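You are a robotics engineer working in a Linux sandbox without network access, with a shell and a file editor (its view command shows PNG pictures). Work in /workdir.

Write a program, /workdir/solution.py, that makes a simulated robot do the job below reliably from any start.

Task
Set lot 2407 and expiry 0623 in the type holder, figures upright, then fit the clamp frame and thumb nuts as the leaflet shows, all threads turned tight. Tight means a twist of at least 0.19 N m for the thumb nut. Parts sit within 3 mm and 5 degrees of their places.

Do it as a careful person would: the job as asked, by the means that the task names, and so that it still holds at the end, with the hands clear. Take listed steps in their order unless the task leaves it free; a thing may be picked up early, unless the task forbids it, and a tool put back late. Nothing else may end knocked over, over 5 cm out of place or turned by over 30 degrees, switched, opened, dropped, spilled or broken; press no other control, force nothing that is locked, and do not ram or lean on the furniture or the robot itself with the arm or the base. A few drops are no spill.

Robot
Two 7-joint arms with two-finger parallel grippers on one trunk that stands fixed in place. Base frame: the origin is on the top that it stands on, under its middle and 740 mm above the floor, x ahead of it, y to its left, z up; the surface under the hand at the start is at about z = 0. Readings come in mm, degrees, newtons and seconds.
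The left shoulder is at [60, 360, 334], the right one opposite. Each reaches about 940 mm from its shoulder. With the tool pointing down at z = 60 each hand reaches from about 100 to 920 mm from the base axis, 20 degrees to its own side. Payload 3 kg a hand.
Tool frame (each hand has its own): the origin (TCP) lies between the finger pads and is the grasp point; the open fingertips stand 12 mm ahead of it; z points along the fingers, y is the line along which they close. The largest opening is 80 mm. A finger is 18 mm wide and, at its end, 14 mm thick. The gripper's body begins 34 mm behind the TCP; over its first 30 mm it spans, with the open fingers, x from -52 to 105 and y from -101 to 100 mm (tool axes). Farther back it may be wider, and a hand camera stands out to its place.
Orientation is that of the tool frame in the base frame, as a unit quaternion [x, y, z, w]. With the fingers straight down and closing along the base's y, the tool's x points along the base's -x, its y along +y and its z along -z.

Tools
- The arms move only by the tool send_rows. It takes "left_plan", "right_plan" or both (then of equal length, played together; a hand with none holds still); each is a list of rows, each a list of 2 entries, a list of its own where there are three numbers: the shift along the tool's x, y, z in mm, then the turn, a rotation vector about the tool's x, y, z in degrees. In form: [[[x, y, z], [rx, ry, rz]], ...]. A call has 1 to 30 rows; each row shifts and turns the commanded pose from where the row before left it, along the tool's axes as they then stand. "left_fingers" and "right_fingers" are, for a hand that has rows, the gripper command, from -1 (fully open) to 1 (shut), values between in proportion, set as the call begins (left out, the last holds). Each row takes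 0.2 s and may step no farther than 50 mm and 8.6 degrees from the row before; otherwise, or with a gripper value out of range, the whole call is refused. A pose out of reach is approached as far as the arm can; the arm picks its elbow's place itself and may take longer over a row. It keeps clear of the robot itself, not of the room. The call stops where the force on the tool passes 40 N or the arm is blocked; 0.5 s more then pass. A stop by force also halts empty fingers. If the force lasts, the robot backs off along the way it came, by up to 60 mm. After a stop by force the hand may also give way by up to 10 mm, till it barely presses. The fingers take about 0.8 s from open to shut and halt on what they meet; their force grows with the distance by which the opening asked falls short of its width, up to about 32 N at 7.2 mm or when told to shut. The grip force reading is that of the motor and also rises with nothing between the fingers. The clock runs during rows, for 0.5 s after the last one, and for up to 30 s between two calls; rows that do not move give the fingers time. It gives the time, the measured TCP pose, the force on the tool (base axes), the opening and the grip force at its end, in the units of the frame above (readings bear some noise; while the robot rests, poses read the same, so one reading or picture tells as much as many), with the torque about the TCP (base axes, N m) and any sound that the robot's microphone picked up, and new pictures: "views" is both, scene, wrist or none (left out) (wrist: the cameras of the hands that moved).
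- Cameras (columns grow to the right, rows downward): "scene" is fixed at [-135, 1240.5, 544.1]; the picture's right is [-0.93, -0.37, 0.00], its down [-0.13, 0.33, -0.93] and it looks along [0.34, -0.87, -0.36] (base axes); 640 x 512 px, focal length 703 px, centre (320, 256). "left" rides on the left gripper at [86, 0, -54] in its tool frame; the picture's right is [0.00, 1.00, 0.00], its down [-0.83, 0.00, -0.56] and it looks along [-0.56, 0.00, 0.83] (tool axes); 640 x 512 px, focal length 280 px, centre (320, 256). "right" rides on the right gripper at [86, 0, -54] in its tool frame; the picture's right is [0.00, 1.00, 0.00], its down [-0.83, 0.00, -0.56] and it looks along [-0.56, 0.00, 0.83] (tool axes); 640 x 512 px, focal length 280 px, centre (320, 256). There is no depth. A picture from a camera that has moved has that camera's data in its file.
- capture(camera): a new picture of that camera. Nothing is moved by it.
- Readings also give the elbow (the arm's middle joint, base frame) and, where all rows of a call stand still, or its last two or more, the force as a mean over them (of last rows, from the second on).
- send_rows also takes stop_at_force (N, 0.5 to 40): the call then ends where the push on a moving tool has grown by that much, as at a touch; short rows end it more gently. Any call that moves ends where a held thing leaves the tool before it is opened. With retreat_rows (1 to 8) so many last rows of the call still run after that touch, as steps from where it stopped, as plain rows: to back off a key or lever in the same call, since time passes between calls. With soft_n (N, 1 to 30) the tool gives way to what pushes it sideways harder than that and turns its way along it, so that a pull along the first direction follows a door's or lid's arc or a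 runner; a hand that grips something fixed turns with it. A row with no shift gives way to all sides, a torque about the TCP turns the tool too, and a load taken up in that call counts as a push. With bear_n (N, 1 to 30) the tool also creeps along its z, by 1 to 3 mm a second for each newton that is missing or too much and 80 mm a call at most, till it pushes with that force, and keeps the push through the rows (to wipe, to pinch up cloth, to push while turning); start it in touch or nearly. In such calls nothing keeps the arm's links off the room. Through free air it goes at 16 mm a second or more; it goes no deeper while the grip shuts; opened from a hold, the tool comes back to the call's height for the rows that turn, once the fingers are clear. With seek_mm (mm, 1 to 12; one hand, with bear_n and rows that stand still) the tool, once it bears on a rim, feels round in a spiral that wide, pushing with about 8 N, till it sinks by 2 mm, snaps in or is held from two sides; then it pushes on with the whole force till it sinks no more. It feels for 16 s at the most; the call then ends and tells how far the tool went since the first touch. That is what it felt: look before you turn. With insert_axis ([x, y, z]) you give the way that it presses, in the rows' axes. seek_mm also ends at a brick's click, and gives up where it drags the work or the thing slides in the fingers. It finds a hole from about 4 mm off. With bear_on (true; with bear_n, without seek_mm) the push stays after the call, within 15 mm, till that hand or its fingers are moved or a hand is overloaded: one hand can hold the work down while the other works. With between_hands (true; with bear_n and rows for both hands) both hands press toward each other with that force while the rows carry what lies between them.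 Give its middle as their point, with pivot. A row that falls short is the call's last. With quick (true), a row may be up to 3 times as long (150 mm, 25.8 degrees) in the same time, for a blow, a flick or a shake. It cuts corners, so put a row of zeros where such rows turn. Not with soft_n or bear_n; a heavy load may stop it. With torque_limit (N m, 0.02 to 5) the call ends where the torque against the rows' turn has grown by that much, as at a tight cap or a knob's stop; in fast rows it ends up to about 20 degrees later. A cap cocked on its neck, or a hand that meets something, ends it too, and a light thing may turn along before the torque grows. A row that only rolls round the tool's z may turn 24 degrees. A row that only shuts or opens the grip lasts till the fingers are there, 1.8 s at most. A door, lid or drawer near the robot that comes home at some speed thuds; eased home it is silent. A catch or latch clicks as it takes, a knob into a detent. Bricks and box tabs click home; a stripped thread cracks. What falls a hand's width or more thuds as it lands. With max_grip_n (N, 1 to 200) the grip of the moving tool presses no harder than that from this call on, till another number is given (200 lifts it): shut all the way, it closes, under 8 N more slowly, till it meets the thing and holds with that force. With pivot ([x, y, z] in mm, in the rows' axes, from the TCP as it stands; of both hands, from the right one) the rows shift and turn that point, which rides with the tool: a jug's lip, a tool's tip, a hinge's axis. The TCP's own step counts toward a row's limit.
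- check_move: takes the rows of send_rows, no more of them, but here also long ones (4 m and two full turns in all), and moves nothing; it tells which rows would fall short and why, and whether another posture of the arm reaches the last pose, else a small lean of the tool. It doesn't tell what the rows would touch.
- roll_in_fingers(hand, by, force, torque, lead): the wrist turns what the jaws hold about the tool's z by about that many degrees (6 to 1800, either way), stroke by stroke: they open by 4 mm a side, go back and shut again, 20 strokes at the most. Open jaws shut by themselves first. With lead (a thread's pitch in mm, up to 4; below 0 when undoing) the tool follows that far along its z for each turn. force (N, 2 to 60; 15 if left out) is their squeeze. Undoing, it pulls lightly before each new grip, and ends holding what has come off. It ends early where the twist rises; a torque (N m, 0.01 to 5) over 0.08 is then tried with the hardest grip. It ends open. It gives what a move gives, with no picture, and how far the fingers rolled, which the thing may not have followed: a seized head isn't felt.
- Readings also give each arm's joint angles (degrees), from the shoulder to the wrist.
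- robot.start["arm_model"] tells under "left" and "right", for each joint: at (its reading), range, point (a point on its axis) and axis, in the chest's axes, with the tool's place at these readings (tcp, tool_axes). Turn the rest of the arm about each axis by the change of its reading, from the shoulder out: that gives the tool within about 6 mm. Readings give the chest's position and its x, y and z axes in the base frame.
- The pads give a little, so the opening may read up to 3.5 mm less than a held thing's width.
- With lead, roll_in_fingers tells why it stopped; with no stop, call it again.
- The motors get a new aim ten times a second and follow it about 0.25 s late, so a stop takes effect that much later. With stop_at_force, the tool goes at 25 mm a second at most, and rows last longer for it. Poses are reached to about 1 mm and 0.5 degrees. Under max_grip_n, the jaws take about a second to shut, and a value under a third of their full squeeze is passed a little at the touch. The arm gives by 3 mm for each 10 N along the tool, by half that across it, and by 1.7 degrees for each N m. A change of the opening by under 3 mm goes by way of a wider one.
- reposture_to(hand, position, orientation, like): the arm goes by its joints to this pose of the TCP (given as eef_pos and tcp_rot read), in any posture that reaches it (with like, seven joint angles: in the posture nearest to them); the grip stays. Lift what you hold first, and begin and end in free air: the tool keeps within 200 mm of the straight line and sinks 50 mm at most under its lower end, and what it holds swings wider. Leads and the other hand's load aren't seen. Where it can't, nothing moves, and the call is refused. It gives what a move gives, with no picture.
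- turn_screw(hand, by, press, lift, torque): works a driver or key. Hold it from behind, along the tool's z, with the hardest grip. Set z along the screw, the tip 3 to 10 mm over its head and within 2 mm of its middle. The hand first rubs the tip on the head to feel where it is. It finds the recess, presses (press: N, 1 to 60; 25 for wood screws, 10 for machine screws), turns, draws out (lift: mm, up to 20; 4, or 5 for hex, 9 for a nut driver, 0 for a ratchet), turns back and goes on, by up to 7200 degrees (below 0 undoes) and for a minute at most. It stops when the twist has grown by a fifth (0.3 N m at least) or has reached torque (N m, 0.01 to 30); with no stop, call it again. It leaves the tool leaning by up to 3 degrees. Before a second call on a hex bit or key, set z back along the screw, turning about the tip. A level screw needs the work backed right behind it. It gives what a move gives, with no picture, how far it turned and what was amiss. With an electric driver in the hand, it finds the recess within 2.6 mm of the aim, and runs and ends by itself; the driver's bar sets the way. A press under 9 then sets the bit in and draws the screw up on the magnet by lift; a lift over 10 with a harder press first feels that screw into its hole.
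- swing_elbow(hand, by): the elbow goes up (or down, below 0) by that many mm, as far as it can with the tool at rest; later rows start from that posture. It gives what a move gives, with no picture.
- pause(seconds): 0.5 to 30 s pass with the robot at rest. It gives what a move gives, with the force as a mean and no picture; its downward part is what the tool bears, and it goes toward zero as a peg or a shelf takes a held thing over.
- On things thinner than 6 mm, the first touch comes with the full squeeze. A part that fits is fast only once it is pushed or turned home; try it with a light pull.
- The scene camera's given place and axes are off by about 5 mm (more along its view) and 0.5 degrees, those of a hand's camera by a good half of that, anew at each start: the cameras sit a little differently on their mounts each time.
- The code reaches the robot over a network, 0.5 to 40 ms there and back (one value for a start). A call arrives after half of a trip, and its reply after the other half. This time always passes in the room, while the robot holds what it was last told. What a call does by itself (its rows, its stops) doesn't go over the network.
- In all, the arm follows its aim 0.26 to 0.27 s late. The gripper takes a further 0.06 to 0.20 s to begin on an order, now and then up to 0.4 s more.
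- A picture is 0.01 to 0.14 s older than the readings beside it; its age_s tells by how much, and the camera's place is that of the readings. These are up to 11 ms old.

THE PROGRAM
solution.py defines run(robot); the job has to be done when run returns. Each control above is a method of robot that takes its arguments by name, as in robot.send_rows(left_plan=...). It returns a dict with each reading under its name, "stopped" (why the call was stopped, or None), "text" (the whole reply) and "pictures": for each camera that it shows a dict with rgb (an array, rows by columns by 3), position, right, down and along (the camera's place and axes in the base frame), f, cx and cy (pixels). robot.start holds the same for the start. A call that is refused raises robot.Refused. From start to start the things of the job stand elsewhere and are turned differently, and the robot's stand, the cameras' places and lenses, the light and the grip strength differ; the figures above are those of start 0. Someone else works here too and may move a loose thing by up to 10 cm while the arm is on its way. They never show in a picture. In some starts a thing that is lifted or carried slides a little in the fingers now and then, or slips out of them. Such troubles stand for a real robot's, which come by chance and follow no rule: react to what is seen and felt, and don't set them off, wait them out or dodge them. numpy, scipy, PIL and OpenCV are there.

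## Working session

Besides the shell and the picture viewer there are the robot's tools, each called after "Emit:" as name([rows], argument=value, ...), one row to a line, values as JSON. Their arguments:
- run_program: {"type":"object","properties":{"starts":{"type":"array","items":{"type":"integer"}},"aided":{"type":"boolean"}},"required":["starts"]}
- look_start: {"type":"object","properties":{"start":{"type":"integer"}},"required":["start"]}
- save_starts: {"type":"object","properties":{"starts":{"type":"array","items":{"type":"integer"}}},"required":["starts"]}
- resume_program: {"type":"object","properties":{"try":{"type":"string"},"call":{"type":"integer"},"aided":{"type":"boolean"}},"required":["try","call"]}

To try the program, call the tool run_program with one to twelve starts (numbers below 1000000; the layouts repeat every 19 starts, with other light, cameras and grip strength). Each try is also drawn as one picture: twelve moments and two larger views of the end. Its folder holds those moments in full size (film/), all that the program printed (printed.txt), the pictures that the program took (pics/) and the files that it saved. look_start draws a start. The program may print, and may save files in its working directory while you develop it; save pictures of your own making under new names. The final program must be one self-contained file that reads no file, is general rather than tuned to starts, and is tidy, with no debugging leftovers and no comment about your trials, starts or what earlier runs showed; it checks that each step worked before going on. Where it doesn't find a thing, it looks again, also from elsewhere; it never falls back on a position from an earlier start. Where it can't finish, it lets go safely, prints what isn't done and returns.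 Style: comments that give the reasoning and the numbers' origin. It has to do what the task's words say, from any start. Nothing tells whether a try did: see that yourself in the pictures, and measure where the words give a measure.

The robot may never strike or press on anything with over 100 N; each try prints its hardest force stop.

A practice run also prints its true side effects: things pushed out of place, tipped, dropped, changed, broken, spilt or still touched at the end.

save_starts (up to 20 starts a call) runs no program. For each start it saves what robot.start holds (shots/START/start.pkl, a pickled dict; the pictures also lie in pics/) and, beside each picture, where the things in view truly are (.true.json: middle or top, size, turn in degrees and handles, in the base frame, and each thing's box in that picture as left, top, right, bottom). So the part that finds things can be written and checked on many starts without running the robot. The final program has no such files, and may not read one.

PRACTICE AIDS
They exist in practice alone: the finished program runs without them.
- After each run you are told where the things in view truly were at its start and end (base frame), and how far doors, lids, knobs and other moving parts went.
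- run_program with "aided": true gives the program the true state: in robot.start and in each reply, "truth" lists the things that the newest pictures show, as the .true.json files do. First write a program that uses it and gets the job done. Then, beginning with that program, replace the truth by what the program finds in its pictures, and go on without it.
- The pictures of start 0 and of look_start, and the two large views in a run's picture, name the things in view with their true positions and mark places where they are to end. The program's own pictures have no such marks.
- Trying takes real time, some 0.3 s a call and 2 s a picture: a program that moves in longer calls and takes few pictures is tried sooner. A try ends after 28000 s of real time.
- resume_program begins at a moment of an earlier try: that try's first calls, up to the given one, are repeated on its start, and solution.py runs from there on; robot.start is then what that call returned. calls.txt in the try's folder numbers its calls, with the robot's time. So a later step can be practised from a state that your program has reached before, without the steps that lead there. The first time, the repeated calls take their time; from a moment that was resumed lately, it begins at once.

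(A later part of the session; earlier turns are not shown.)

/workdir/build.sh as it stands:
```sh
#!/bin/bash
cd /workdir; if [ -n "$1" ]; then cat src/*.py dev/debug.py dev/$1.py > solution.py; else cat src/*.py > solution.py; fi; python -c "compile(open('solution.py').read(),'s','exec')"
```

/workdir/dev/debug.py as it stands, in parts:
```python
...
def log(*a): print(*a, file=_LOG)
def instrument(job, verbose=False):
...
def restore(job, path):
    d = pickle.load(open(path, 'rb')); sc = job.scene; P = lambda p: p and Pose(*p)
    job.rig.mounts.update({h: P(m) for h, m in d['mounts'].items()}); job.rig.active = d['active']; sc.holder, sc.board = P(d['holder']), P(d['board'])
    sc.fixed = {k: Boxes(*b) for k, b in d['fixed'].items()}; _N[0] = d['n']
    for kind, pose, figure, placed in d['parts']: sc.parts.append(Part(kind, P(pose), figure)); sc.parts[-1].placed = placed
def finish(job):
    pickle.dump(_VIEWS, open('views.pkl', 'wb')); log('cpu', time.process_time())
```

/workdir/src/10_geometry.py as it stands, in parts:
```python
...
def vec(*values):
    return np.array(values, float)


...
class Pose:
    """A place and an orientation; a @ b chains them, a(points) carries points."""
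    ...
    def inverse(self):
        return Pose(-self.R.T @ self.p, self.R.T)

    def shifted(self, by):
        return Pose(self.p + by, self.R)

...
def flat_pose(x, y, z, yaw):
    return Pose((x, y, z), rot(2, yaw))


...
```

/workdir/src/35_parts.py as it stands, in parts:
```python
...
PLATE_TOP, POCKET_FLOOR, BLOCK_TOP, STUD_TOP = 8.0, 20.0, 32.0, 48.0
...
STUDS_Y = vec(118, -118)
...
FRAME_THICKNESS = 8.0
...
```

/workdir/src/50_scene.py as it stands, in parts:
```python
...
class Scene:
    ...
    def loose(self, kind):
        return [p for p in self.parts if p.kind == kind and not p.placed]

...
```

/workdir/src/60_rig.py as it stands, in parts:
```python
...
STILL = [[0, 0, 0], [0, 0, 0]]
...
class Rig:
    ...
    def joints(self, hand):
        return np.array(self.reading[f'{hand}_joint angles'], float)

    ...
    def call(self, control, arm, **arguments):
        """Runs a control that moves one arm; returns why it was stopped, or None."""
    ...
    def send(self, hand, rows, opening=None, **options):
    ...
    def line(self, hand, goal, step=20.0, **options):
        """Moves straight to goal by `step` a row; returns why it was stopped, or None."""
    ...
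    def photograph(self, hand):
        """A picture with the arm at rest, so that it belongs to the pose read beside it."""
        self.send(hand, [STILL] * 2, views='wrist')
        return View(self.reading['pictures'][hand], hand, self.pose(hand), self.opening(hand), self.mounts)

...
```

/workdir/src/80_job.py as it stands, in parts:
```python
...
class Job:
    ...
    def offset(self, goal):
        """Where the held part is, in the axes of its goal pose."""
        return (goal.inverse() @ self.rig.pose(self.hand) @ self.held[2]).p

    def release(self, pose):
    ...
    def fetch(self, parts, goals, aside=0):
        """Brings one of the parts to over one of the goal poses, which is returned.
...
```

```bash
cd /workdir && cat src/30_view.py src/35_parts.py src/40_finding.py src/48_nuts.py
```

```text
# ---------------------------------------------------------------------------
# Pictures from the hand cameras.
# ---------------------------------------------------------------------------

# The data sheet's camera mount; its axes are the picture's right, down and viewing direction.
NOMINAL_MOUNT = Pose((86, 0, -54), rot(1, -34.2) @ rot(2, 90))

BRASS_WARMTH = 0.125  # (red - blue) / (red + blue): grey is 0, paper 0.06, brass 0.22 to 0.3
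BRASS_REDNESS = 0.43  # (red - green) / (red - blue): brass is 0.24 to 0.39, wood over 0.47


class View:
    """One picture. Its camera rides on the tool pose by `mounts`, so a later calibration counts."""

    def __init__(self, picture, hand, tool, opening, mounts):
        self.rgb, self.f = picture['rgb'], picture['f']
        self.centre = vec(picture['cx'], picture['cy']) - 0.5  # to pixel indices
        self.hand, self.tool, self.opening, self.mounts = hand, tool, opening, mounts
        self.layers = {}

    @property
    def camera(self):
        return self.tool @ self.mounts[self.hand]

    def project(self, points, camera=None):
        camera = camera or self.camera
        local = (np.asarray(points, float) - camera.p) @ camera.R
        return self.centre + self.f * local[..., :2] / np.maximum(local[..., 2:], 1.0)

    def rays(self, pixels):
        xy = (np.asarray(pixels, float) - self.centre) / self.f
        return unit(np.concatenate([xy, np.ones_like(xy[..., :1])], -1)) @ self.camera.R.T

    def on_level(self, pixels, z):
        """Where the sight lines of pixels meet the level z."""
        d, eye = self.rays(pixels), self.camera.p
        return eye + d * (z - eye[2]) / np.minimum(d[..., 2:], -1e-3)

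    def layer(self, name):
        """'free' (not hidden by the gripper), 'grey', or how 'brass' or 'blue' each pixel is."""
        if not self.layers:
            free = np.zeros(self.rgb.shape[:2], np.uint8)
            free[4:-32, 4:-4] = 1  # the palm shows along the lower edge
            fingers = hand_boxes(self.opening).at(self.tool).corners().reshape(-1, 8, 3)[-6:]
            hidden = np.zeros_like(free)
            for corners in fingers:
                cv2.fillConvexPoly(hidden, cv2.convexHull(self.project(corners).astype(np.int32)), 1)
            free[cv2.dilate(hidden, np.ones((5, 5))) > 0] = 0
            # Most of any picture is grey table or steel, which gives the colour cast and exposure.
            rgb = cv2.GaussianBlur(self.rgb.astype(np.float32), (0, 0), 0.7) + 1
            some = rgb[::4, ::4][free[::4, ::4] > 0]
            rgb /= np.median(some / some.mean(1, keepdims=True), 0) * np.median(some.mean(1))
            r, g, b = np.moveaxis(rgb, -1, 0)
            warmth = (r - b) / (r + b + 0.15)
            brass = (warmth > BRASS_WARMTH) & (r - g < BRASS_REDNESS * (r - b))
            # Closing and filling make the black figure count with the brass round it.
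            brass = cv2.morphologyEx(brass.astype(np.uint8), cv2.MORPH_CLOSE, np.ones((3, 3)))
            self.layers = {'free': free, 'grey': rgb.mean(2), 'warm': warmth, 'yellow': r - b,
                           'blue': b - r, 'brass': ndimage.binary_fill_holes(brass).astype(np.float32)}
        return self.layers[name]

    def sample(self, name, pixels):
        """A layer's values at pixel positions (..., 2); zero off the picture."""
        values = ndimage.map_coordinates(self.layer(name), pixels.reshape(-1, 2).T[::-1], order=int(name != 'free'))
        return values.reshape(pixels.shape[:-1])

    def shows(self, points, pixels=None):
        pixels = self.project(points) if pixels is None else pixels
        return self.sample('free', pixels) > 0

    def disregard(self, boxes):
        """Marks the pixels that show these boxes, or the room beyond the table, as not free."""
        free = self.layer('free')
        rows, columns = (np.arange(1.5, n, 4) for n in free.shape)
        ends = self.on_level(np.stack(np.meshgrid(columns, rows), -1).reshape(-1, 2), 0)
        hidden = boxes.blocks(self.camera.p, ends) | (abs(ends[:, 0] - 340) > 360) | (abs(ends[:, 1]) > 700)
        free[np.kron(hidden.reshape(len(rows), -1), np.ones((4, 4), bool))] = 0


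# ---------------------------------------------------------------------------
# The things of the job, each in its own frame. Sizes are measured on calibrated pictures.
# ---------------------------------------------------------------------------

# Holder: origin on the table under the middle of its block, x the way that upright figures
# point, LOT at +y. The labelled base plate reaches out towards the reader.
PLATE_TOP, POCKET_FLOOR, BLOCK_TOP, STUD_TOP = 8.0, 20.0, 32.0, 48.0
BLOCK_HALF, POCKET_HALF = vec(18, 133), vec(11.45, 7.45)
POCKETS_Y = vec(72.5, 53.5, 34.5, 15.5, -15.5, -34.5, -53.5, -72.5)  # in reading order
STUDS_Y = vec(118, -118)

# Type: origin under the middle of its foot, with the axes that the holder has once it is set.
# From below: the foot's chamfer, the foot, the head. The black figure stands 2 mm proud of that.
TYPE = Boxes.spanning((-10.3, 10.3, -6.3, 6.3, 0, 1.8), (-10.9, 10.9, -6.9, 6.9, 1.8, 12), (-7.9, 7.9, -6.9, 6.9, 12, 26))
TYPE_MIDDLE, FIGURE_Z = vec(0, 0, 13), 27.3

# Thumb nut: origin under its collar. The knurl is 26 mm across, with a flat top of 24 mm.
NUT = Boxes.spanning((-7, 7, -7, 7, 0, 7), (-12, 12, -12, 12, 7, 18))
NUT_HEIGHT, NUT_MIDDLE = 18.0, vec(0, 0, 12)

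# Clamp frame: origin under its middle. Two rails and three bars leave a window for each group of heads.
FRAME_THICKNESS = 8.0
FRAME = Boxes.spanning(*((x0, x1, y0, y1, 0, FRAME_THICKNESS) for x0, x1, y0, y1 in (
    (-17.9, -8.9, -132.9, 132.9), (8.9, 17.9, -132.9, 132.9),
    (-8.9, 8.9, -132.9, -80.6), (-8.9, 8.9, -7.4, 7.4), (-8.9, 8.9, 80.6, 132.9))))

SHAPES = {'type': TYPE, 'nut': NUT, 'frame': FRAME}
MIDDLES = {'type': TYPE_MIDDLE, 'nut': NUT_MIDDLE, 'frame': vec(0, 0, FRAME_THICKNESS / 2)}

HOLDER = Boxes.spanning((-52, 28, -148, 148, 0, PLATE_TOP), (-18, 18, -133, 133, 0, BLOCK_TOP),
                        *((-3, 3, y - 3, y + 3, 0, STUD_TOP) for y in STUDS_Y),
                        *((x - 6, x + 6, y - 6, y + 6, 0, 13) for x in (-42, 18) for y in (-138, 138)))  # screws
BOARD = Boxes.spanning((-48, 48, -98, 98, 0, 13))
BOARD_SOCKETS = list(product((-25, 25), range(-80, 81, 32)))
FRAME_REST = Boxes.spanning((-28, 28, -70, 70, 0, 5), (-28, 28, -70, -57, 0, 14), (-28, 28, 57, 70, 0, 14))
# The leaflet's origin is the middle of its lower edge; it is 420 by 297 mm and leans back by 27 degrees.
LEAFLET = Boxes.spanning((-2, 150, -213, 213, -70, 300)).at(Pose((0, 0, 0), rot(1, 27)))
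ARM_BASES = Boxes.spanning(*((-100, 135, s * 260, s * 460, 0, 45) for s in (-1, 1)))
# Heights at which a part can rest: table, plate or board socket, board, frame rest, pocket, block.
LEVELS = vec(0, PLATE_TOP, 13, 14, POCKET_FLOOR, BLOCK_TOP)


# ---------------------------------------------------------------------------
# Finding the large things: a coarse match of a flat pattern, then a fit of their edges.
# ---------------------------------------------------------------------------

MAP_STEP = 2.0
MAP = np.stack(np.meshgrid(np.arange(-20, 720, MAP_STEP), np.arange(-720, 720, MAP_STEP), indexing='ij'), -1)


def at_height(xy, z):
    return np.concatenate([xy, np.full(xy.shape[:-1] + (1,), z)], -1)


def level_map(views, layer, z, grid=MAP):
    """The mean of a layer over the views, laid on the level z, and where any of them sees it."""
    total, count = np.zeros((2,) + grid.shape[:2], np.float32)
    for view in views:
        pixels = view.project(at_height(grid, z))
        seen = view.shows(None, pixels)
        total[seen] += view.sample(layer, pixels[seen])
        count += seen
    return total / np.maximum(count, 1), count > 0


def match_pattern(views, layer, z, patches, yaws, contrast):
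    """(score, pose) where rectangles (x0, x1, y0, y1, value), painted in order, fit the level z best.

    The score is a normalised correlation that fades where the layer varies less than `contrast`.
    """
    image, seen = level_map(views, layer, z)
    seen = seen.astype(np.float32)
    reach = np.abs(np.array(patches)[:, :4]).reshape(-1, 2, 2).max((0, 2))
    best = (-1.0, None)
    for yaw in yaws:
        half = np.ceil(abs(rot(2, yaw)[:2, :2]) @ reach / MAP_STEP)
        cells = np.stack(np.meshgrid(*(np.arange(-h, h + 1) for h in half), indexing='ij'), -1)
        x, y = np.moveaxis(MAP_STEP * cells @ rot(2, yaw)[:2, :2], -1, 0)
        pattern, used = np.zeros((2,) + x.shape, np.float32)
        for x0, x1, y0, y1, value in patches:
            inside = (x >= x0) & (x < x1) & (y >= y0) & (y < y1)
            pattern[inside], used[inside] = value, 1
        pattern = used * (pattern - pattern[used > 0].mean())
        n, a, aa, b, ab = (cv2.filter2D(m, -1, k, borderType=cv2.BORDER_CONSTANT) for m, k in (
            (seen, used), (image, used), (image ** 2, used), (seen, pattern), (image, pattern)))
        n = np.maximum(n, 1)
        spread = np.maximum(aa - a * a / n, 0) + contrast ** 2 * used.sum()
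        score = (ab - a * b / n) / np.sqrt(spread * (pattern ** 2).sum())
        if score.max() > best[0]:
            best = (score.max(), flat_pose(*MAP[np.unravel_index(score.argmax(), score.shape)], 0, yaw))
    return best


def rectangle_edges(centre, half, spacing, outward=1):
    """Rows of (point, direction along the edge, direction to its brighter side) round a level rectangle."""
    rows = []
    for (i, j), s in product(((0, 1), (1, 0)), (-1, 1)):
        for t in np.linspace(-1, 1, 1 + int(2 * half[j] / spacing)) * (half[j] - 2.5):
            across, along = np.eye(3)[i], np.eye(3)[j]
            rows.append([centre + s * half[i] * across + t * along, along, s * outward * across])
    return np.array(rows)


def find_edges(view, layer, pose, edges, reach, least):
    """Looks across each edge, up to `reach` mm, for the steepest rise of a layer.

    Returns the model points for which there is one, its pixel, and the edge's normal in the picture.
    """
    points = pose(edges[:, 0])
    pixels = view.project(points)
    along, across = (view.project(points + 0.1 * edges[:, k] @ pose.R.T) - pixels for k in (1, 2))
    normal = unit(along[:, ::-1] * (-1, 1))
    scale = 10 * (normal * across).sum(1)  # pixels per mm, signed
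    normal *= np.sign(scale)[:, None]
    steps = np.linspace(-1, 1, 25) * np.maximum(reach * abs(scale), 2.0)[:, None]
    track = pixels[:, None] + steps[..., None] * normal[:, None]
    rise = view.sample(layer, track + 0.5 * normal[:, None]) - view.sample(layer, track - 0.5 * normal[:, None])
    i, k = np.arange(len(rise)), rise[:, 1:-1].argmax(1) + 1
    before, peak, after = rise[i, k - 1], rise[i, k], rise[i, k + 1]
    offset = steps[i, k] + (steps[:, 1] - steps[:, 0]) * (before - after) / np.minimum(2 * (before + after - 2 * peak), -1e-6)
    good = (peak > least) & (peak >= np.maximum(before, after)) & view.shows(None, track).all(1)
    return edges[good, 0], (pixels + offset[:, None] * normal)[good], normal[good]


def robust_fit(misses, x, scale, rounds=4):
    """Gauss-Newton on residuals in pixels; those well over `scale` count little.

    The unknowns are in units of their plausible error, and are drawn towards zero accordingly.
    Neighbouring pixels err together, so each counts as if it were off by a whole pixel.
    """
    for _ in range(rounds):
        r = misses(x)
        J = np.stack([(misses(x + step) - r) / 1e-3 for step in 1e-3 * np.eye(len(x))], 1)
        weighted = J.T / (1 + (r / scale) ** 2)
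        x = x - np.linalg.solve(weighted @ J + np.eye(len(x)), weighted @ r + x)
    return x


def fit_edges(views, layer, edges, pose, leeway, reaches, least, mount_of=None):
    """Refines a pose, and the camera mount of one hand if asked, on a thing's edges.

    edges(view, pose) gives the edges to look for. leeway is how far the pose may plausibly be off (3 shifts, 3 turns). Returns the pose, the
    mount, and the share of the visible edge points that lie within 0.7 px of where they should.
    """
    def unpack(x):
        return pose.nudged(x[:6] * leeway), NOMINAL_MOUNT.nudged(x[6:] * MOUNT_LEEWAY) if mount_of else None

    def misses(x):
        thing, mount = unpack(x)
        return np.concatenate([((view.project(thing(points), mount and view.tool @ mount) - pixels) * normals).sum(1)
                               for view, (points, pixels, normals) in zip(views, found)])

    x = np.zeros(12 if mount_of else 6)
    for reach in reaches:
        thing, mount = unpack(x)
        if mount_of:
            views[0].mounts[mount_of] = mount
        sought = [edges(view, thing) for view in views]
        found = [find_edges(view, layer, thing, rows, reach, least) for view, rows in zip(views, sought)]
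        x = robust_fit(misses, x, 0.3 * reach + 0.1)
    thing, mount = unpack(x)
    visible = sum(view.shows(thing(rows[:, 0])).sum() for view, rows in zip(views, sought))
    return thing, mount, (abs(misses(x)) < 0.7).sum() / max(visible, 20)


MOUNT_LEEWAY = vec(3, 3, 3, 0.4, 0.4, 0.4)
POCKET_EDGES = np.concatenate([rectangle_edges(vec(0, y, BLOCK_TOP), POCKET_HALF, 4) for y in POCKETS_Y])
HOLDER_PATTERN = [(-17, 17, -105, 105, 1)] + [(-11, 11, y - 7, y + 7, 0) for y in POCKETS_Y]
BOARD_PATTERN = [(-56, 56, -106, 106, 0), (-48, 48, -98, 98, 1)] + [
    (x - 12, x + 12, y - 8, y + 8, 0.3) for x, y in BOARD_SOCKETS]
FRAME_PATTERN = [(-30, 30, -145, 145, 0), (-18, 18, -133, 133, 1), (-9, 9, -81, -7, 0), (-9, 9, 7, 81, 0)]
LEAFLET_PATTERN = [(-24, 24, -240, 240, 0), (0, 24, -210, 210, 1)]


def circle_edges(centre, radius, count, outward=1):
    a = np.linspace(0, 2 * np.pi, count, endpoint=False)
    radial = np.stack([np.cos(a), np.sin(a), 0 * a], 1)
    return np.stack([centre + radius * radial, np.cross(Z, radial), outward * radial], 1)
# ---------------------------------------------------------------------------
# Finding thumb nuts. They are as grey as the table, so it is done by the direction of edges.
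# ---------------------------------------------------------------------------

FINE_MAP = cv2.resize(MAP, None, fx=MAP_STEP, fy=MAP_STEP)


def roundness(field, order, radius):
    """How well a field of directions (complex; doubled angles for order 2) follows circles of a radius."""
    x, y = np.mgrid[-16:17, -16:17]
    weight = np.exp(-(np.hypot(x, y) - radius) ** 2 / 0.8)
    kernel = weight / weight.sum() * np.exp(1j * order * np.arctan2(y, x))
    return sum(cv2.filter2D(part(field).astype(np.float32), -1, part(kernel)) for part in (np.real, np.imag))


def nut_places(views, z=NUT_HEIGHT):
    """(score, place), best first, where the views show a dark hole in an even round face on the level z."""
    total, count = np.zeros((2,) + FINE_MAP.shape[:2], np.float32)
    for view in views:
        grey, seen = level_map([view], 'grey', z, FINE_MAP)
        dx, dy = np.gradient(np.log(grey + 0.1))
        slope = (dx + 1j * dy) * cv2.erode(seen.astype(np.uint8), np.ones((3, 3)))
        strength = abs(slope) / (abs(slope) + 0.01)
        direction = slope / (abs(slope) + 1e-9)
        hole, rim = roundness(strength * direction, 1, 3.2), roundness(strength * direction ** 2, 2, 12.3)
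        busy = roundness(abs(slope) / (abs(slope) + 0.05), 0, 8)
        whole = cv2.erode(seen.astype(np.uint8), np.ones((17, 17)))
        total += whole * (np.sqrt(np.maximum(hole, 0) * np.maximum(rim, 0)) - busy)
        count += whole
    score = total / (count + 0.2)
    peaks = (score > 0.2) & (score == cv2.dilate(score, np.ones((25, 25))))
    return sorted(zip(score[peaks], at_height(FINE_MAP[peaks], z)), key=lambda found: -found[0])


NUT_EDGES = np.concatenate([circle_edges(NUT_HEIGHT * Z, 3.2, 24), circle_edges(NUT_HEIGHT * Z, 12.1, 24, -1)])


def refine_nut(views, pose, leeway):
    """(quality, pose) after a fit of the hole's edge and of those parts of the rim that stand out."""
    pose, _, quality = fit_edges(views, 'grey', lambda view, pose: NUT_EDGES, pose, leeway, (2, 1.2, 0.8), 0.015)
    return quality, pose
```

```bash
cd /workdir && cat src/45_types.py src/50_scene.py
```

```text
# ---------------------------------------------------------------------------
# Finding types by their brass outline, and reading their figures.
# ---------------------------------------------------------------------------

def resting(shape, R, middle):
    """The pose of a shape that is turned by R and lies on z = 0 with `middle` over the origin."""
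    return Pose(vec(*-(R @ middle)[:2], -(shape.corners() @ R[2]).min()), R)


# On its foot, on a wide side, on a narrow side (tipped 12 degrees on to the head's edge), on its head.
TYPE_RESTS = [resting(TYPE, R, TYPE_MIDDLE) for R in (np.eye(3), rot(0, 90), rot(1, 102), rot(0, 180))]


def outline_edges(shape, solids, alike):
    """For fit_edges: the edges that form a shape's outline, where that can be made out.

    It can't be behind `solids`, nor in line with the things that are coloured `alike`.
    """
    rows = []
    for c, h in zip(shape.c, shape.h):
        for k, a, b in product(range(3), (-1, 1), (-1, 1)):
            offset = np.roll(vec(0, a, b), k) * h
            rows += [(c + offset + t * (h[k] - 1.5) * np.eye(3)[k], np.eye(3)[k])
                     for t in np.linspace(-1, 1, 2 + int(min(h[k], 30)))]
    points, along = np.array(rows).transpose(1, 0, 2)

    def edges(view, pose):
        eye = pose.inverse()(view.camera.p)
        across = unit(np.cross(along, points - eye))
        left, right = (shape.blocks(eye, eye + 3 * (points + s * 0.4 * across - eye)) for s in (1, -1))
        keep = left != right
        keep &= ~solids.blocks(view.camera.p, pose(points + 1.5 * unit(eye - points)))
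        keep &= np.isinf(alike.grown(1).depth(view.camera.p, pose(points) - view.camera.p))
        return np.stack([points, along, np.where(left[:, None], across, -across)], 1)[keep]

    return edges


def paint(view, boxes, corner=(0, 0), size=None):
    """The pixels that boxes cover, in a picture or in a part of it."""
    mask = np.zeros(size or view.rgb.shape[:2], np.uint8)
    corners = boxes.corners().reshape(-1, 8, 3)
    for box in corners[((corners - view.camera.p) @ view.camera.R[:, 2]).min(1) > 10]:
        cv2.fillConvexPoly(mask, cv2.convexHull((16 * (view.project(box) - corner)).astype(np.int32)), 1, shift=4)
    return mask


def search_type(views, seeds, others):
    """Likely poses of a type whose middle is near one of the seeds (one for each height), best first.

    A pose scores for each brass pixel that it covers and loses for each other one. Small shifts only
    slide the outline across a picture, so one correlation tries them all.
    """
    shifts = at_height(np.array(list(product(np.arange(-14, 15, 1.0), repeat=2))), 0)
    origin = seeds[0]
    places = (seeds[:, None] + shifts).reshape(-1, 3)
    crops = []
    for view in views:
        scale = float(view.f / ((origin - view.camera.p) @ view.camera.R[:, 2]))
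        slides = view.project(places) - view.project(origin)
        half, slack = int(30 * scale), int(min(abs(slides).max(), 150)) + 2
        centre = view.project(origin).round()
        brass = view.layer('brass') > 0
        evidence = np.where(brass, 1.0, -1.0) * view.layer('free') * (1 - paint(view, others))
        evidence = np.pad(evidence, 1).astype(np.float32)
        crop = cv2.getRectSubPix(evidence, (2 * (half + slack) + 1,) * 2, tuple(centre + 1))
        crops.append((view, crop / scale, centre - half, 2 * half + 1, np.clip(slides.round().astype(int) + slack, 0, 2 * slack)))
    found = []
    for rest, yaw in product(TYPE_RESTS, range(0, 360, 10)):
        if yaw >= 180 and abs(rest.R[2, 2]) > 0.9:
            continue  # upright, it looks the same from both ends
        pose = flat_pose(0, 0, -rest(TYPE_MIDDLE)[2], yaw) @ rest
        score = 0
        for view, crop, corner, size, slides in crops:
            mask = paint(view, TYPE.at(pose.shifted(origin)), corner, (size, size)).astype(np.float32)
            score = score + cv2.matchTemplate(crop, mask, cv2.TM_CCORR)[slides[:, 1], slides[:, 0]]
        found.append((score.max(), pose.shifted(places[score.argmax()])))
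    return [pose for _, pose in sorted(found, key=lambda f: -f[0])]


def overlap(view, pose, solids, others):
    """(brass, all) pixels inside a type's visible outline, and the brass pixels in a 2.5 mm band round it."""
    shape, eye = TYPE.at(pose), view.camera.p
    pixels = np.argwhere(paint(view, shape.grown(2.5)) & view.layer('free'))[:, ::-1]
    rays, brass = view.rays(pixels), view.sample('brass', pixels) > 0
    depth, usable = shape.depth(eye, rays), np.isinf(others.grown(1).depth(eye, rays))
    inside = usable & (depth < solids.depth(eye, rays))
    return (inside & brass).sum(), inside.sum(), (usable & np.isinf(depth) & brass).sum()


def refine_type(views, pose, leeway, solids, others, reaches=(2.5, 1.5, 1)):
    """(quality, pose) after a fit of the outline. A true fit scores 0.8 to 0.95."""
    solids, others = solids.near(pose.p, 90), others.near(pose.p, 150)
    pose, _, on_edges = fit_edges(views, 'yellow', outline_edges(TYPE, solids, others), pose, leeway, reaches, 0.03)
    both, inside, around = np.sum([overlap(view, pose, solids, others) for view in views], 0)
    return 0.8 * both / max(inside + around, 60) + 0.2 * on_edges, pose


def fit_type(views, seeds, solids, others):
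    """(quality, pose) of the type near the seeds, however it lies."""
    fits, tried = [], []
    for guess in search_type(views, seeds, others):
        # Turned half round its own axis, a type has the same outline.
        if any(guess.R[:, 2] @ t.R[:, 2] > 0.9 and abs(guess.R[:, 0] @ t.R[:, 0]) > 0.9 for t in tried):
            continue
        tried.append(guess)
        quality, pose = refine_type(views, guess, vec(3, 3, 1.5, 0.01, 0.01, 8), solids, others)
        # Upright and upside down can look alike in outline; a legible figure settles it.
        figure, _, likeness, _ = read_figure(views, pose)
        fits.append((quality + (0.3 * np.clip(likeness - 0.7, -0.2, 0.2) if figure else 0), quality, pose))
        if len(fits) == 6:
            break
    return max(fits, key=lambda fit: fit[0])[1:]


def ellipse(width, height, centre=0.0):
    return [(width * np.sin(a), centre + height * np.cos(a)) for a in np.linspace(0, 2 * np.pi, 17)]


# The figures' centre lines in mm (right, up), traced from the types; strokes are 1.7 mm wide.
STROKES = {
    '0': [ellipse(3.1, 5.5)],
    '1': [[(-1.8, 3.3), (0.7, 5.5), (0.7, -5.5)]],
    '2': [[(-3, 3.3), (-1.8, 4.9), (0, 5.5), (2, 4.8), (3.1, 2.8), (2.3, 0.8), (-2.9, -5.4), (3.1, -5.4)]],
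    '3': [[(-2.8, 4.1), (-1.5, 5.1), (0, 5.4), (1.8, 4.6), (2.5, 2.9), (1.8, 1.1), (0, 0.3), (2, -0.6),
           (3, -2.6), (2.1, -4.6), (0, -5.4), (-2, -4.8), (-3.2, -3.8)]],
    '4': [[(1.7, -5.5), (1.7, 5.5), (-3.4, -2), (3.5, -2)]],
    '5': [[(2.6, 5.4), (-2.1, 5.4), (-2.5, 0.7), (-0.5, 1.4), (1.8, 0.5), (2.9, -1.9), (1.9, -4.4),
           (-0.5, -5.4), (-2.2, -5), (-3.1, -4.1)]],
    '6': [[(1.6, 5.6), (-0.6, 4.3), (-2.4, 1.8), (-3.2, -2)], ellipse(3.1, 3.1, -2.1)],
    '7': [[(-3.2, 5.4), (3.1, 5.4), (-1.2, -5.5)]],
    '8': [ellipse(2.5, 2.5, 3.1), ellipse(3.1, 3.1, -2.3)],
}
HALF_TURN = Pose((0, 0, 0), rot(2, 180))


def read_figure(views, pose):
    """(figure, pose with x towards the figure's top, correlation, lead over the next best reading).

    The face is laid flat at 4 pixels a millimetre and matched with each figure, both ways up.
    """
    face = np.stack(np.meshgrid(np.arange(32, -33, -1), np.arange(26, -27, -1), indexing='ij'), -1) / 4
    points = pose(at_height(face, FIGURE_Z))
    scores, weights = {}, 0.0
    for view in views:
        sight = view.camera.p - points[32, 26]
        facing_us = unit(sight) @ pose.R[:, 2]
        if facing_us < 0.55 or not view.shows(points).all():
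            continue
        image = view.sample('grey', view.project(points))
        pixel = norm(sight) / view.f  # mm
        weight = (facing_us / pixel) ** 2
        weights += weight
        for figure, lines in STROKES.items():
            pattern = np.ones((57, 45), np.float32)
            cv2.polylines(pattern, [np.int32(16 * (np.array(line) * (4, -4) + (22, 28))) for line in lines], False, 0, 7, shift=4)
            pattern = cv2.GaussianBlur(pattern, (0, 0), 4 * pixel)
            for way in (1, -1):
                fit = cv2.matchTemplate(image, pattern[::way, ::way].copy(), cv2.TM_CCOEFF_NORMED).max()
                scores[figure, way] = scores.get((figure, way), 0) + weight * fit
    if not scores:
        return None, pose, 0.0, 0.0
    figure, way = max(scores, key=scores.get)
    rival = max(s for (f, w), s in scores.items() if f != figure or w != way and figure not in '08')
    return figure, pose if way > 0 else pose @ HALF_TURN, scores[figure, way] / weights, (scores[figure, way] - rival) / weights
# ---------------------------------------------------------------------------
# What is where on the table.
# ---------------------------------------------------------------------------

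NOTHING = Boxes.spanning((0, 1, 0, 1, -101, -100))
ON_ITS_LEVEL = vec(3, 3, 0.01, 0.01, 0.01, 5)  # leeway of a part that may only have slid


GOOD_FIT = {'type': 0.7, 'nut': 0.35, 'frame': 0.5}  # true fits score well above this


class Part:
    def __init__(self, kind, pose, figure=None):
        self.kind, self.pose, self.figure = kind, pose, figure
        self.placed = False

    @property
    def middle(self):
        return self.pose(MIDDLES[self.kind])

    @property
    def upright(self):
        return self.pose.R[2, 2] > 0.97

    def boxes(self):
        return SHAPES[self.kind].at(self.pose)


def settled(kind, pose):
    """The pose, brought down or up to the level that the part is evidently resting on."""
    drops = LEVELS - SHAPES[kind].at(pose).corners()[:, 2].min()
    drop = drops[abs(drops).argmin()]
    return pose.shifted(drop * Z) if abs(drop) < 2.5 else pose


class Scene:
    def __init__(self):
        # Until they are found, room is left for the leaflet along the back and low things anywhere.
        self.fixed = {'table': Boxes.spanning((-200, 900, -900, 900, -50, 0)),
                      'wall': Boxes.spanning((715, 800, -900, 900, 0, 900)),
                      'bases': ARM_BASES,
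                      'leaflet': Boxes(LEAFLET.c, LEAFLET.R, LEAFLET.h * (1, 3, 1)).at(Pose((425, 0, 0))),
                      'unknown': Boxes.spanning((50, 600, -600, 600, 0, 50))}
        self.holder = self.board = None
        self.parts = []  # those that are not in a hand

    def room(self, without=None):
        return Boxes.join(list(self.fixed.values()) + [p.boxes() for p in self.parts if p is not without])

    def brass(self, without=None):
        return Boxes.join([NOTHING] + [p.boxes() for p in self.parts if p.kind == 'type' and p is not without])

    def solids(self, without=None):
        """What is known to be there, unlike the room that is merely left for the unknown."""
        return Boxes.join([boxes for name, boxes in self.fixed.items() if name != 'unknown']
                          + [p.boxes() for p in self.parts if p is not without])

    def loose(self, kind):
        return [p for p in self.parts if p.kind == kind and not p.placed]

    def prepare(self, view):
        """The leaflet pictures the same parts, so it is masked out of every view."""
        view.disregard(Boxes.join([self.fixed['leaflet'], ARM_BASES]))
        return view

    def find_leaflet(self, views):
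        score, pose = match_pattern(views, 'warm', 0, LEAFLET_PATTERN, np.arange(-20, 21, 2), 0.01)
        if score > 0.6:
            self.fixed['leaflet'] = LEAFLET.at(pose)
        return score > 0.6

    def find_holder(self, views):
        # View by view: before calibration the views disagree by more than a pocket's wall.
        score, pose = max((match_pattern([view], 'grey', BLOCK_TOP, HOLDER_PATTERN, np.arange(-18, 19, 3), 0.05)
                           for view in views), key=lambda found: found[0])
        if score > 0.7:
            self.holder = pose
        return score > 0.7

    def find_board(self, views):
        score, pose = match_pattern(views, 'grey', 13, BOARD_PATTERN, np.arange(-20, 21, 2), 0.05)
        if score > 0.5:
            self.board, self.fixed['board'] = pose, BOARD.at(pose)

    def find_frame(self, views):
        for z in (14, 0, BLOCK_TOP):
            score, pose = match_pattern(views, 'blue', z + FRAME_THICKNESS, FRAME_PATTERN, np.arange(-90, 90, 4), 0.05)
            if score < 0.5:
                continue
            _, pose = self.refine('frame', views, pose.shifted(z * Z), ON_ITS_LEVEL, reaches=(6, 4, 2))
            quality, pose = self.refine('frame', views, pose, ON_ITS_LEVEL, reaches=(1,))
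            if quality > 0.6:
                self.parts.append(Part('frame', pose))
                if z == 14:
                    self.fixed['rest'] = FRAME_REST.at(flat_pose(*pose.p[:2], 0, pose.yaw))
                return

    def refine(self, kind, views, pose, leeway, without=None, reaches=(3, 2, 1, 0.7)):
        """(quality, pose) of a part of this kind that is thought to be at this pose."""
        solids = self.solids(without).near(pose.p, 200)
        if kind == 'type':
            return refine_type(views, pose, leeway, solids, self.brass(without), reaches)
        if kind == 'nut':
            return refine_nut(views, pose, leeway)
        pose, _, quality = fit_edges(views, 'blue', outline_edges(FRAME, solids, NOTHING), pose, leeway, reaches, 0.03)
        return quality, pose

    def confirm(self, part, views):
        """Corrects a part's pose from pictures. False if they don't show it there."""
        quality, pose = self.refine(part.kind, views, part.pose, ON_ITS_LEVEL, part)
        log('confirm', part.kind, part.figure, round(quality, 2), pose.p - part.pose.p, round(wrap(pose.yaw - part.pose.yaw), 1))
        if quality > GOOD_FIT[part.kind]:
            part.pose = pose
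        return quality > GOOD_FIT[part.kind]

    def update(self, views):
        """Forgets the loose parts that are plainly gone from their places, and adds what is new."""
        for part in [p for p in self.parts if not p.placed and not self.in_board(p)]:
            corners = part.boxes().corners()
            seeing = [view for view in views if view.shows(corners).mean() > 0.7
                      and not self.solids(part).blocks(view.camera.p, part.middle[None])[0]]
            if seeing and not self.confirm(part, seeing):
                self.parts.remove(part)
        if not any(part.kind == 'frame' for part in self.parts):
            self.find_frame(views)
        self.find_types(views)
        self.find_nuts(views)

    def find_spares(self, views):
        """The types in the board's sockets, where the board hides their feet."""
        for x, y in BOARD_SOCKETS if self.board else ():
            pose = self.board @ Pose((x, y, 8))
            head = pose((0, 0, 22))
            seeing = [view for view in views if view.shows(head)]
            if seeing and np.mean([view.sample('brass', view.project(head)) for view in seeing]) > 0.7:
                quality, pose = self.refine('type', seeing, pose, ON_ITS_LEVEL)
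                if quality > 0.6:
                    self.parts.append(Part('type', pose))
                    self.read(self.parts[-1], seeing)

    def find_types(self, views):
        """Adds a type for each patch of brass that no known one accounts for."""
        for view in reversed(views):
            dismissed = np.zeros(view.rgb.shape[:2], bool)
            while True:
                known = cv2.dilate(paint(view, self.brass()), np.ones((7, 7))) > 0
                fresh = (view.layer('brass') * view.layer('free') > 0) & ~known & ~dismissed
                depth = cv2.distanceTransform(fresh.astype(np.uint8), cv2.DIST_L2, 3)
                if depth.max() < 3.5:
                    break
                pixel = vec(*np.unravel_index(depth.argmax(), depth.shape)[::-1])
                if not self.add_type(views, view, pixel, depth.max()):
                    labels = ndimage.label(fresh)[0]
                    dismissed |= labels == labels[int(pixel[1]), int(pixel[0])]
                rows, columns = np.ogrid[:fresh.shape[0], :fresh.shape[1]]
                dismissed |= np.hypot(columns - pixel[0], rows - pixel[1]) <= depth.max()

    def add_type(self, views, view, pixel, radius):
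        seeds = np.array([view.on_level(pixel, z) for z in (13, 7, 10, *range(15, 50, 3))])
        if not 3 < radius * norm(seeds[0] - view.camera.p) / view.f < 22:
            return False
        seeds = seeds[self.solids().distance(seeds).min(1) < 14.5]
        seeing = [v for v in views if v is view or v.shows(seeds[0])]
        quality, pose = fit_type(seeing, seeds, self.solids(), self.brass())
        if quality < 0.7 and len(seeing) > 1:  # it may have been moved between the pictures
            seeing = [view]
            quality, pose = fit_type(seeing, seeds, self.solids(), self.brass())
        if quality < 0.65 or self.brass().distance(pose(TYPE_MIDDLE)).min() < 3:
            return False
        part = Part('type', self.refine('type', seeing, settled('type', pose), ON_ITS_LEVEL, reaches=(1,))[1])
        self.read(part, seeing)
        self.parts.append(part)
        return True

    @staticmethod
    def read(part, views):
        # True readings correlate by 0.87 or more and lead by 0.1 or more.
        figure, pose, likeness, lead = read_figure(views, part.pose)
        sure = likeness > 0.75 and lead > 0.04
        if sure:
            part.figure, part.pose = figure, pose
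        return sure

    def find_nuts(self, views):
        for score, place in nut_places(views):
            if score > 0.3 and self.solids().distance(place - 6 * Z).min() > 5:
                quality, pose = refine_nut(views, Pose(place - NUT_HEIGHT * Z), vec(2, 2, 0.01, 0.01, 0.01, 0.01))
                if quality > 0.3:
                    self.parts.append(Part('nut', pose))

    def free_spots(self, part, towards):
        """Clear places in the middle of the table, best first: roomy, and on a part's way somewhere."""
        spots = np.array(list(product(range(190, 481, 15), range(-420, 421, 15), (0.0,))))
        room = self.room(part)
        standing = room.corners().reshape(-1, 8, 3)[..., 2].max(1) > 1
        low, high = (room.distance(spots + z * Z)[:, standing].min(1) for z in (5, 70))
        cost = (np.maximum(65 - low, 0) / 12 + np.maximum(spots[:, 0] - 400, 0) / 60 + np.maximum(260 - spots[:, 0], 0) / 60
                + (norm(spots - part.middle, axis=1) + norm(spots - towards, axis=1)) / 200)
        cost[(low < 32) | (self.fixed['leaflet'].distance(spots + 60 * Z).min(1) < 112)] = np.inf
        best = []
        while len(best) < 8 and np.isfinite(cost.min()):
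            best.append((cost.min(), spots[cost.argmin()]))
            cost[norm(spots - best[-1][1], axis=1) < 50] = np.inf
        return best

    def in_board(self, part):
        return self.board is not None and (abs(self.board.inverse()(part.middle)[:2]) < BOARD.h[0, :2]).all()

    def pocket(self, slot):
        return self.holder @ Pose((0, POCKETS_Y[slot], POCKET_FLOOR))
```

```bash
cd /workdir && cat dev/debug.py dev/exp1.py dev/ed.py dev/dv.py dev/calib.py dev/layouts.py; tail -15 runs/013_start1/calls.txt; ls runs runs/013_start1
```

```text
# ---- dev only ----
import pickle, time, sys, traceback
np.set_printoptions(suppress=True, precision=2, linewidth=200)
_LOG = open('log.txt', 'w', buffering=1); _N = [0]; _VIEWS = []
def log(*a): print(*a, file=_LOG)
def instrument(job, verbose=False):
    rig = job.rig; call = rig.call; photo = rig.photograph
    def logged(control, arm, **a):
        try: r = call(control, arm, **a)
        except Trouble as e: log('REFUSED', control, rig.joints(a.get('hand', rig.active)).round(), np.round(a.get('like', 0)), str(e)[:150]); raise
        _N[0] += 1
        if r or any(k in a for k in ('bear_n', 'by')):
            h = arm; extra = {k: v for k, v in a.items() if 'plan' not in k}
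            text = ' '.join(l for l in rig.reading['text'].split('\n') if not l.startswith(('left', 'right', 'chest', 't:', 'truth')))
            text = text.replace('the commanded pose is now the measured one', 'C=M')
            log(f"#{_N[0]} t{rig.reading['t']}", control, extra, 'p', rig.pose(h).p, 'F', np.array(rig.reading[f'{h}_ft_force']), 'T', np.array(rig.reading[f'{h}_wrist_torque']), 'gap', rig.opening(h), '|', text[:420])
        return r
    def photograph(hand):
        v = photo(hand)
        _VIEWS.append(dict(tag=str(_N[0]), png=cv2.imencode('.png', v.rgb)[1], hand=hand, p=v.tool.p, R=v.tool.R, opening=v.opening, truth=rig.reading.get('truth')))
        log(f'#{_N[0]} photo {len(_VIEWS) - 1} {hand} t{rig.reading["t"]}')
        return v
    rig.call, rig.photograph = logged, photograph
def dump(job, name):
    sc = job.scene; P = lambda p: p and (p.p, p.R)
    pickle.dump(dict(n=_N[0], mounts={h: P(m) for h, m in job.rig.mounts.items()}, active=job.rig.active, holder=P(sc.holder), board=P(sc.board),
                     fixed={k: (b.c, b.R, b.h) for k, b in sc.fixed.items()}, parts=[(p.kind, P(p.pose), p.figure, p.placed) for p in sc.parts]), open(f'state_{name}.pkl', 'wb'))
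    log(f'#{_N[0]} STATE {name}')
def restore(job, path):
    d = pickle.load(open(path, 'rb')); sc = job.scene; P = lambda p: p and Pose(*p)
    job.rig.mounts.update({h: P(m) for h, m in d['mounts'].items()}); job.rig.active = d['active']; sc.holder, sc.board = P(d['holder']), P(d['board'])
    sc.fixed = {k: Boxes(*b) for k, b in d['fixed'].items()}; _N[0] = d['n']
    for kind, pose, figure, placed in d['parts']: sc.parts.append(Part(kind, P(pose), figure)); sc.parts[-1].placed = placed
def finish(job):
    pickle.dump(_VIEWS, open('views.pkl', 'wb')); log('cpu', time.process_time())
def run(robot):
    job=Job(robot); instrument(job); rig=job.rig; sc=job.scene
    try:
        restore(job,'/workdir/runs/011_start1/state_survey.pkl')
        for slot in range(8):
            for i in range(3):
                log('== slot',slot)
                if job.set_type(slot): break
            dump(job,f'slot{slot}')
        job.fit_frame(); dump(job,'frame')
    except Exception: log(traceback.format_exc())
    finish(job)
def edit(path,*pairs):
    path=path if path.startswith('/') else '/workdir/src/'+path
    s=open(path).read()
    for a,b in pairs:
        if isinstance(a,tuple):
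            i=s.index(a[0]); s=s[:i]+b+(s[s.index(a[1],i):] if a[1] else '')
        else:
            assert s.count(a)==1,(s.count(a),a)
            s=s.replace(a,b)
    open(path,'w').write(s)
import pickle,glob,sys,os
for _f in sorted(glob.glob('/workdir/src/*.py')): exec(compile(open(_f).read(),_f,'exec'))
from mont import mont
np.set_printoptions(suppress=True,precision=2,linewidth=200)
def load(run):
    d='/workdir/runs/'+run; mounts={h:NOMINAL_MOUNT for h in HANDS}; out=[]
    for r in pickle.load(open(d+'/views.pkl','rb')):
        v=View(dict(rgb=cv2.imdecode(r['png'],1),f=280.,cx=320.,cy=256.),r['hand'],Pose(r['p'],r['R']),r['opening'],mounts); v.tag=r['tag']; v.truth=r.get('truth'); out.append(v)
    return out

RUNS=['009_start0']+[f'010_start{i}' for i in (3,5,10,11,13,16,17)]
def truth(V,tags=('survey',)):
    T={}
    for v in V:
        if v.tag in tags:
            for t in v.truth: T[(t['name'],round(t['centre'][0]/8),round(t['centre'][1]/8))]=t
    return list(T.values())
def crop(v,c,half=40,zoom=4,draw=(),img=None):
    px=v.project(c).round(); im=v.rgb if img is None else np.clip(np.repeat(img[...,None],3,2),0,255).astype(np.uint8)
    M=np.array([[zoom,0,-zoom*(px[0]-half)],[0,zoom,-zoom*(px[1]-half)]],float)
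    out=cv2.warpAffine(np.ascontiguousarray(im),M,(2*half*zoom,)*2,flags=cv2.INTER_CUBIC)
    for pts,col in draw:
        for q in (v.project(pts)@M[:,:2].T+M[:,2]).reshape(-1,2): cv2.circle(out,tuple(int(round(k)) for k in np.clip(q,-1e4,1e4)),1,col,-1)
    return out
def log(*a): pass
from dv import *
import time
def leaflet_boxes(L): return Boxes.spanning((-3,120,-214,214,0,300)).at(L@Pose((0,0,0),rot(1,27)))
BASES=Boxes.spanning((-100,135,-460,-260,0,60),(-100,135,260,460,0,60))
def prepared(run,verbose=False):
    V=load(run); S=[v for v in V if v.tag=='survey']
    try: d=pickle.load(open(f'/tmp/cal_{run}.pkl','rb'))
    except Exception: d=None
    if d is None or verbose:
        L=match_pattern(S,'warm',0,LEAFLET_PATTERN,np.arange(-16,17,2),0.01)[1]
        d={'L':L}
    for v in V: v.disregard(Boxes.join([leaflet_boxes(d['L']),BASES]))
    if len(d)==1:
        s,H=max((match_pattern([v],'grey',32,HOLDER_PATTERN,np.arange(-12,13,3),0.05) for v in S),key=lambda r:r[0])
        for hand in HANDS:
            C=[v for v in V if v.tag in('cal','survey') and v.hand==hand]
            Hh,m,q=fit_edges(C,'grey',lambda v,p:POCKET_EDGES,H,vec(10,10,.01,.01,.01,3),(7,5,3,1.5,1,1),0.02,hand)
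            V[0].mounts[hand]=m; d[hand]=(Hh,m)
            if verbose: print(run,hand,Hh.p,round(Hh.yaw,2),m.p-NOMINAL_MOUNT.p,rotvec(m.R@NOMINAL_MOUNT.R.T),round(q,2))
        pickle.dump(d,open(f'/tmp/cal_{run}.pkl','wb'))
    for h in HANDS: V[0].mounts[h]=d[h][1]
    return V,d
if __name__=='__main__':
    ims=[]
    for run in RUNS:
        V,d=prepared(run,True); S=[v for v in V if v.tag=='survey']; T={t['name']:t for t in truth(V)}
        c=T['type board']['centre']; g=np.stack(np.meshgrid(np.arange(-80,80,.5)+c[0],np.arange(-120,120,.5)+c[1],indexing='ij'),-1)
        ims.append(np.clip(level_map(S,'grey',13,g)[0]*130,0,255).astype(np.uint8))
    mont(ims,4,'/tmp/v/a.png')
from dv import *
import json
def things(i):
    T={}
    for f in glob.glob(f'/workdir/shots/{i}/pics/*.true.json'):
        d=json.load(open(f)); d=d if isinstance(d,list) else d.get('things',d)
        for t in d:
            if 'centre' in t: T[(t['name'],tuple(t['centre']))]=t
    return list(T.values())
if __name__=='__main__':
  ims=[]
  for i in range(19):
    im=np.full((290,480,3),235,np.uint8); P=lambda p:(np.stack([240-p[...,1]*.37,270-p[...,0]*.37],-1)).astype(np.int32)
    def box(c,s,yaw,col,fill=True):
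        q=flat_pose(c[0],c[1],0,yaw)(np.array([[1,1,0],[1,-1,0],[-1,-1,0],[-1,1,0]])*vec(*s)/2)
        cv2.fillConvexPoly(im,P(q),col) if fill else cv2.polylines(im,[P(q)],1,col)
    for c,r in (((60,360),73),((60,-360),73),((-27,0),40)): cv2.circle(im,tuple(map(int,P(vec(*c)))),int(r*.37),(120,120,120),-1)
    for t in sorted(things(i),key=lambda t:-t['size'][0]):
        n=t['name']; col=(200,150,0) if 'figure' in n else (0,0,255) if 'clamp' in n else (0,160,0) if 'nut' in n else (170,170,170)
        if t.get('tilt',0)>20: col=(255,0,0)
        if 'brush' in n or 'magn' in n: col=(120,0,120)
        box(t['centre'],t['size'],t['yaw'],col)
        if n=='type board':
            H=flat_pose(*t['centre'][:2],0,t['yaw']+90)@Pose((-105,-275,0)); box(H((-12,0,0)),(80,296,0),H.yaw,(0,0,0),False)
    cv2.putText(im,str(i),(4,18),0,.6,(0,0,0),2); im[:,-1]=0; im[-1]=0; ims.append(im)
  mont(ims,4,'/tmp/v/a.png')
183 351.0 s reposture_to
184 352.5 s send_rows
185 353.5 s send_rows
186 355.1 s send_rows
187 358.6 s send_rows
188 360.6 s send_rows
189 362.1 s send_rows
190 367.1 s reposture_to
191 368.1 s send_rows
192 369.1 s send_rows
193 370.1 s send_rows
194 372.6 s send_rows
195 375.3 s send_rows
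196 377.1 s send_rows
197 378.0 s send_rows
runs:
002_start1
003_start1
004_start1
005_start1
006_start1
007_start0
008_start0
009_start0
010_start10
010_start11
010_start13
010_start16
010_start17
010_start3
010_start5
010_start6
011_start1
012_start1
013_start1

runs/013_start1:
calls.txt
film
film.png
log.txt
pics
printed.txt
solution.py
state_frame.pkl
state_slot0.pkl
state_slot1.pkl
state_slot2.pkl
state_slot3.pkl
state_slot4.pkl
state_slot5.pkl
state_slot6.pkl
state_slot7.pkl
views.pkl
```

```bash
cd /workdir && cat > dev/exp3.py <<'EOF'
def run(robot):
    job=Job(robot); instrument(job); rig=job.rig; sc=job.scene
    try:
        restore(job,'/workdir/runs/013_start1/state_frame.pkl')
        for y in STUDS_Y:
            seat = sc.holder @ Pose((0, y, BLOCK_TOP+FRAME_THICKNESS))
            goal = job.fetch(sc.loose('nut'), [seat @ flat_pose(0,0,0,yaw) for yaw in range(0,360,30)], sc.holder.R @ vec(30,0,0))
            hand=job.hand; part=job.held[0]
            tool = goal @ job.held[2].inverse()
            for height in (22, 11):
                rig.line(hand, tool.shifted(height * Z), 8)
            log('at', job.offset(goal), rig.joints(hand))
            job.photograph()
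            rig.send(hand, [STILL] * 10, bear_n=5)
            log('borne', job.offset(goal))
            job.photograph()
            for i in range(3):
                rig.call('roll_in_fingers', hand, hand=hand, by=1800, lead=1.0, torque=0.28)
                log('rolled', job.offset(goal), rig.joints(hand)); log(rig.reading['text'])
                job.photograph()
                if job.offset(goal)[2] < 0.7: break
            job.release(goal); job.photograph(); part.placed=True
    except Exception: log(traceback.format_exc())
    finish(job)
EOF
./build.sh exp3
```

```text
(no output)
```

Emit:
resume_program(try="013_start1", call=197, aided=true)

```text
start 1: the program ran to its end; ended at 718 s after 44 calls; force stops 1, the hardest at 40 N; side effects: none; picture: runs/014_start1/film.png
truly, at the start (base frame, mm): figure two type middle [305.0, -134.0, 14.0], turned -25.0 degrees; figure four type middle [269.0, 295.0, 14.0], turned 26.0 degrees; figure zero type middle [467.0, 305.0, 14.0], turned -146.0 degrees; figure seven type middle [456.0, -66.0, 14.0], turned 83.0 degrees; figure zero type middle [467.0, 186.0, 14.0], turned -168.0 degrees; figure six type middle [322.0, -30.0, 14.0], turned 10.0 degrees; figure two type middle [401.0, -36.0, 14.0], turned 144.0 degrees; figure three type middle [369.0, -168.0, 14.0], turned 25.0 degrees; blue clamp frame middle [423.0, -334.0, 18.0], turned -85.0 degrees; thumb nut middle [235.0, -270.0, 9.0], turned -27.0 degrees; thumb nut middle [193.0, -185.0, 9.0], turned -150.0 degrees; code leaflet middle [606.0, -64.0, 133.0], turned -94.0 degrees; figure one type middle [390.0, 241.0, 22.0], turned -90.0 degrees; type board middle [365.0, 225.0, 7.0], turned -90.0 degrees; figure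 eight type middle [340.0, 145.0, 22.0], turned -90.0 degrees; figure five type middle [340.0, 241.0, 22.0], turned -90.0 degrees
truly, at the end (base frame, mm): figure two type middle [260.0, -104.0, 34.0], turned -90.0 degrees; figure four type middle [324.0, 30.0, 7.0], turned -125.0 degrees; figure zero type middle [260.0, -16.0, 34.0], turned -90.0 degrees; figure six type middle [260.0, -84.0, 34.0], turned -90.0 degrees; figure two type middle [260.0, 23.0, 34.0], turned -90.0 degrees; figure three type middle [260.0, -123.0, 34.0], turned -90.0 degrees; blue clamp frame middle [260.0, -51.0, 36.0], turned 90.0 degrees; thumb nut middle [260.0, -168.0, 50.0], turned -152.0 degrees; thumb nut middle [260.0, 68.0, 49.0], turned 63.0 degrees; frame rest middle [423.0, -334.0, 7.0], turned -85.0 degrees; figure eight type middle [340.0, 145.0, 22.0], turned -90.0 degrees; code leaflet middle [606.0, -64.0, 133.0], turned -94.0 degrees; type board middle [365.0, 225.0, 7.0], turned -90.0 degrees; figure five type middle [340.0, 241.0, 22.0], turned -90.0 degrees; figure one type middle [390.0, 241.0, 22.0], turned -90.0 degrees
```

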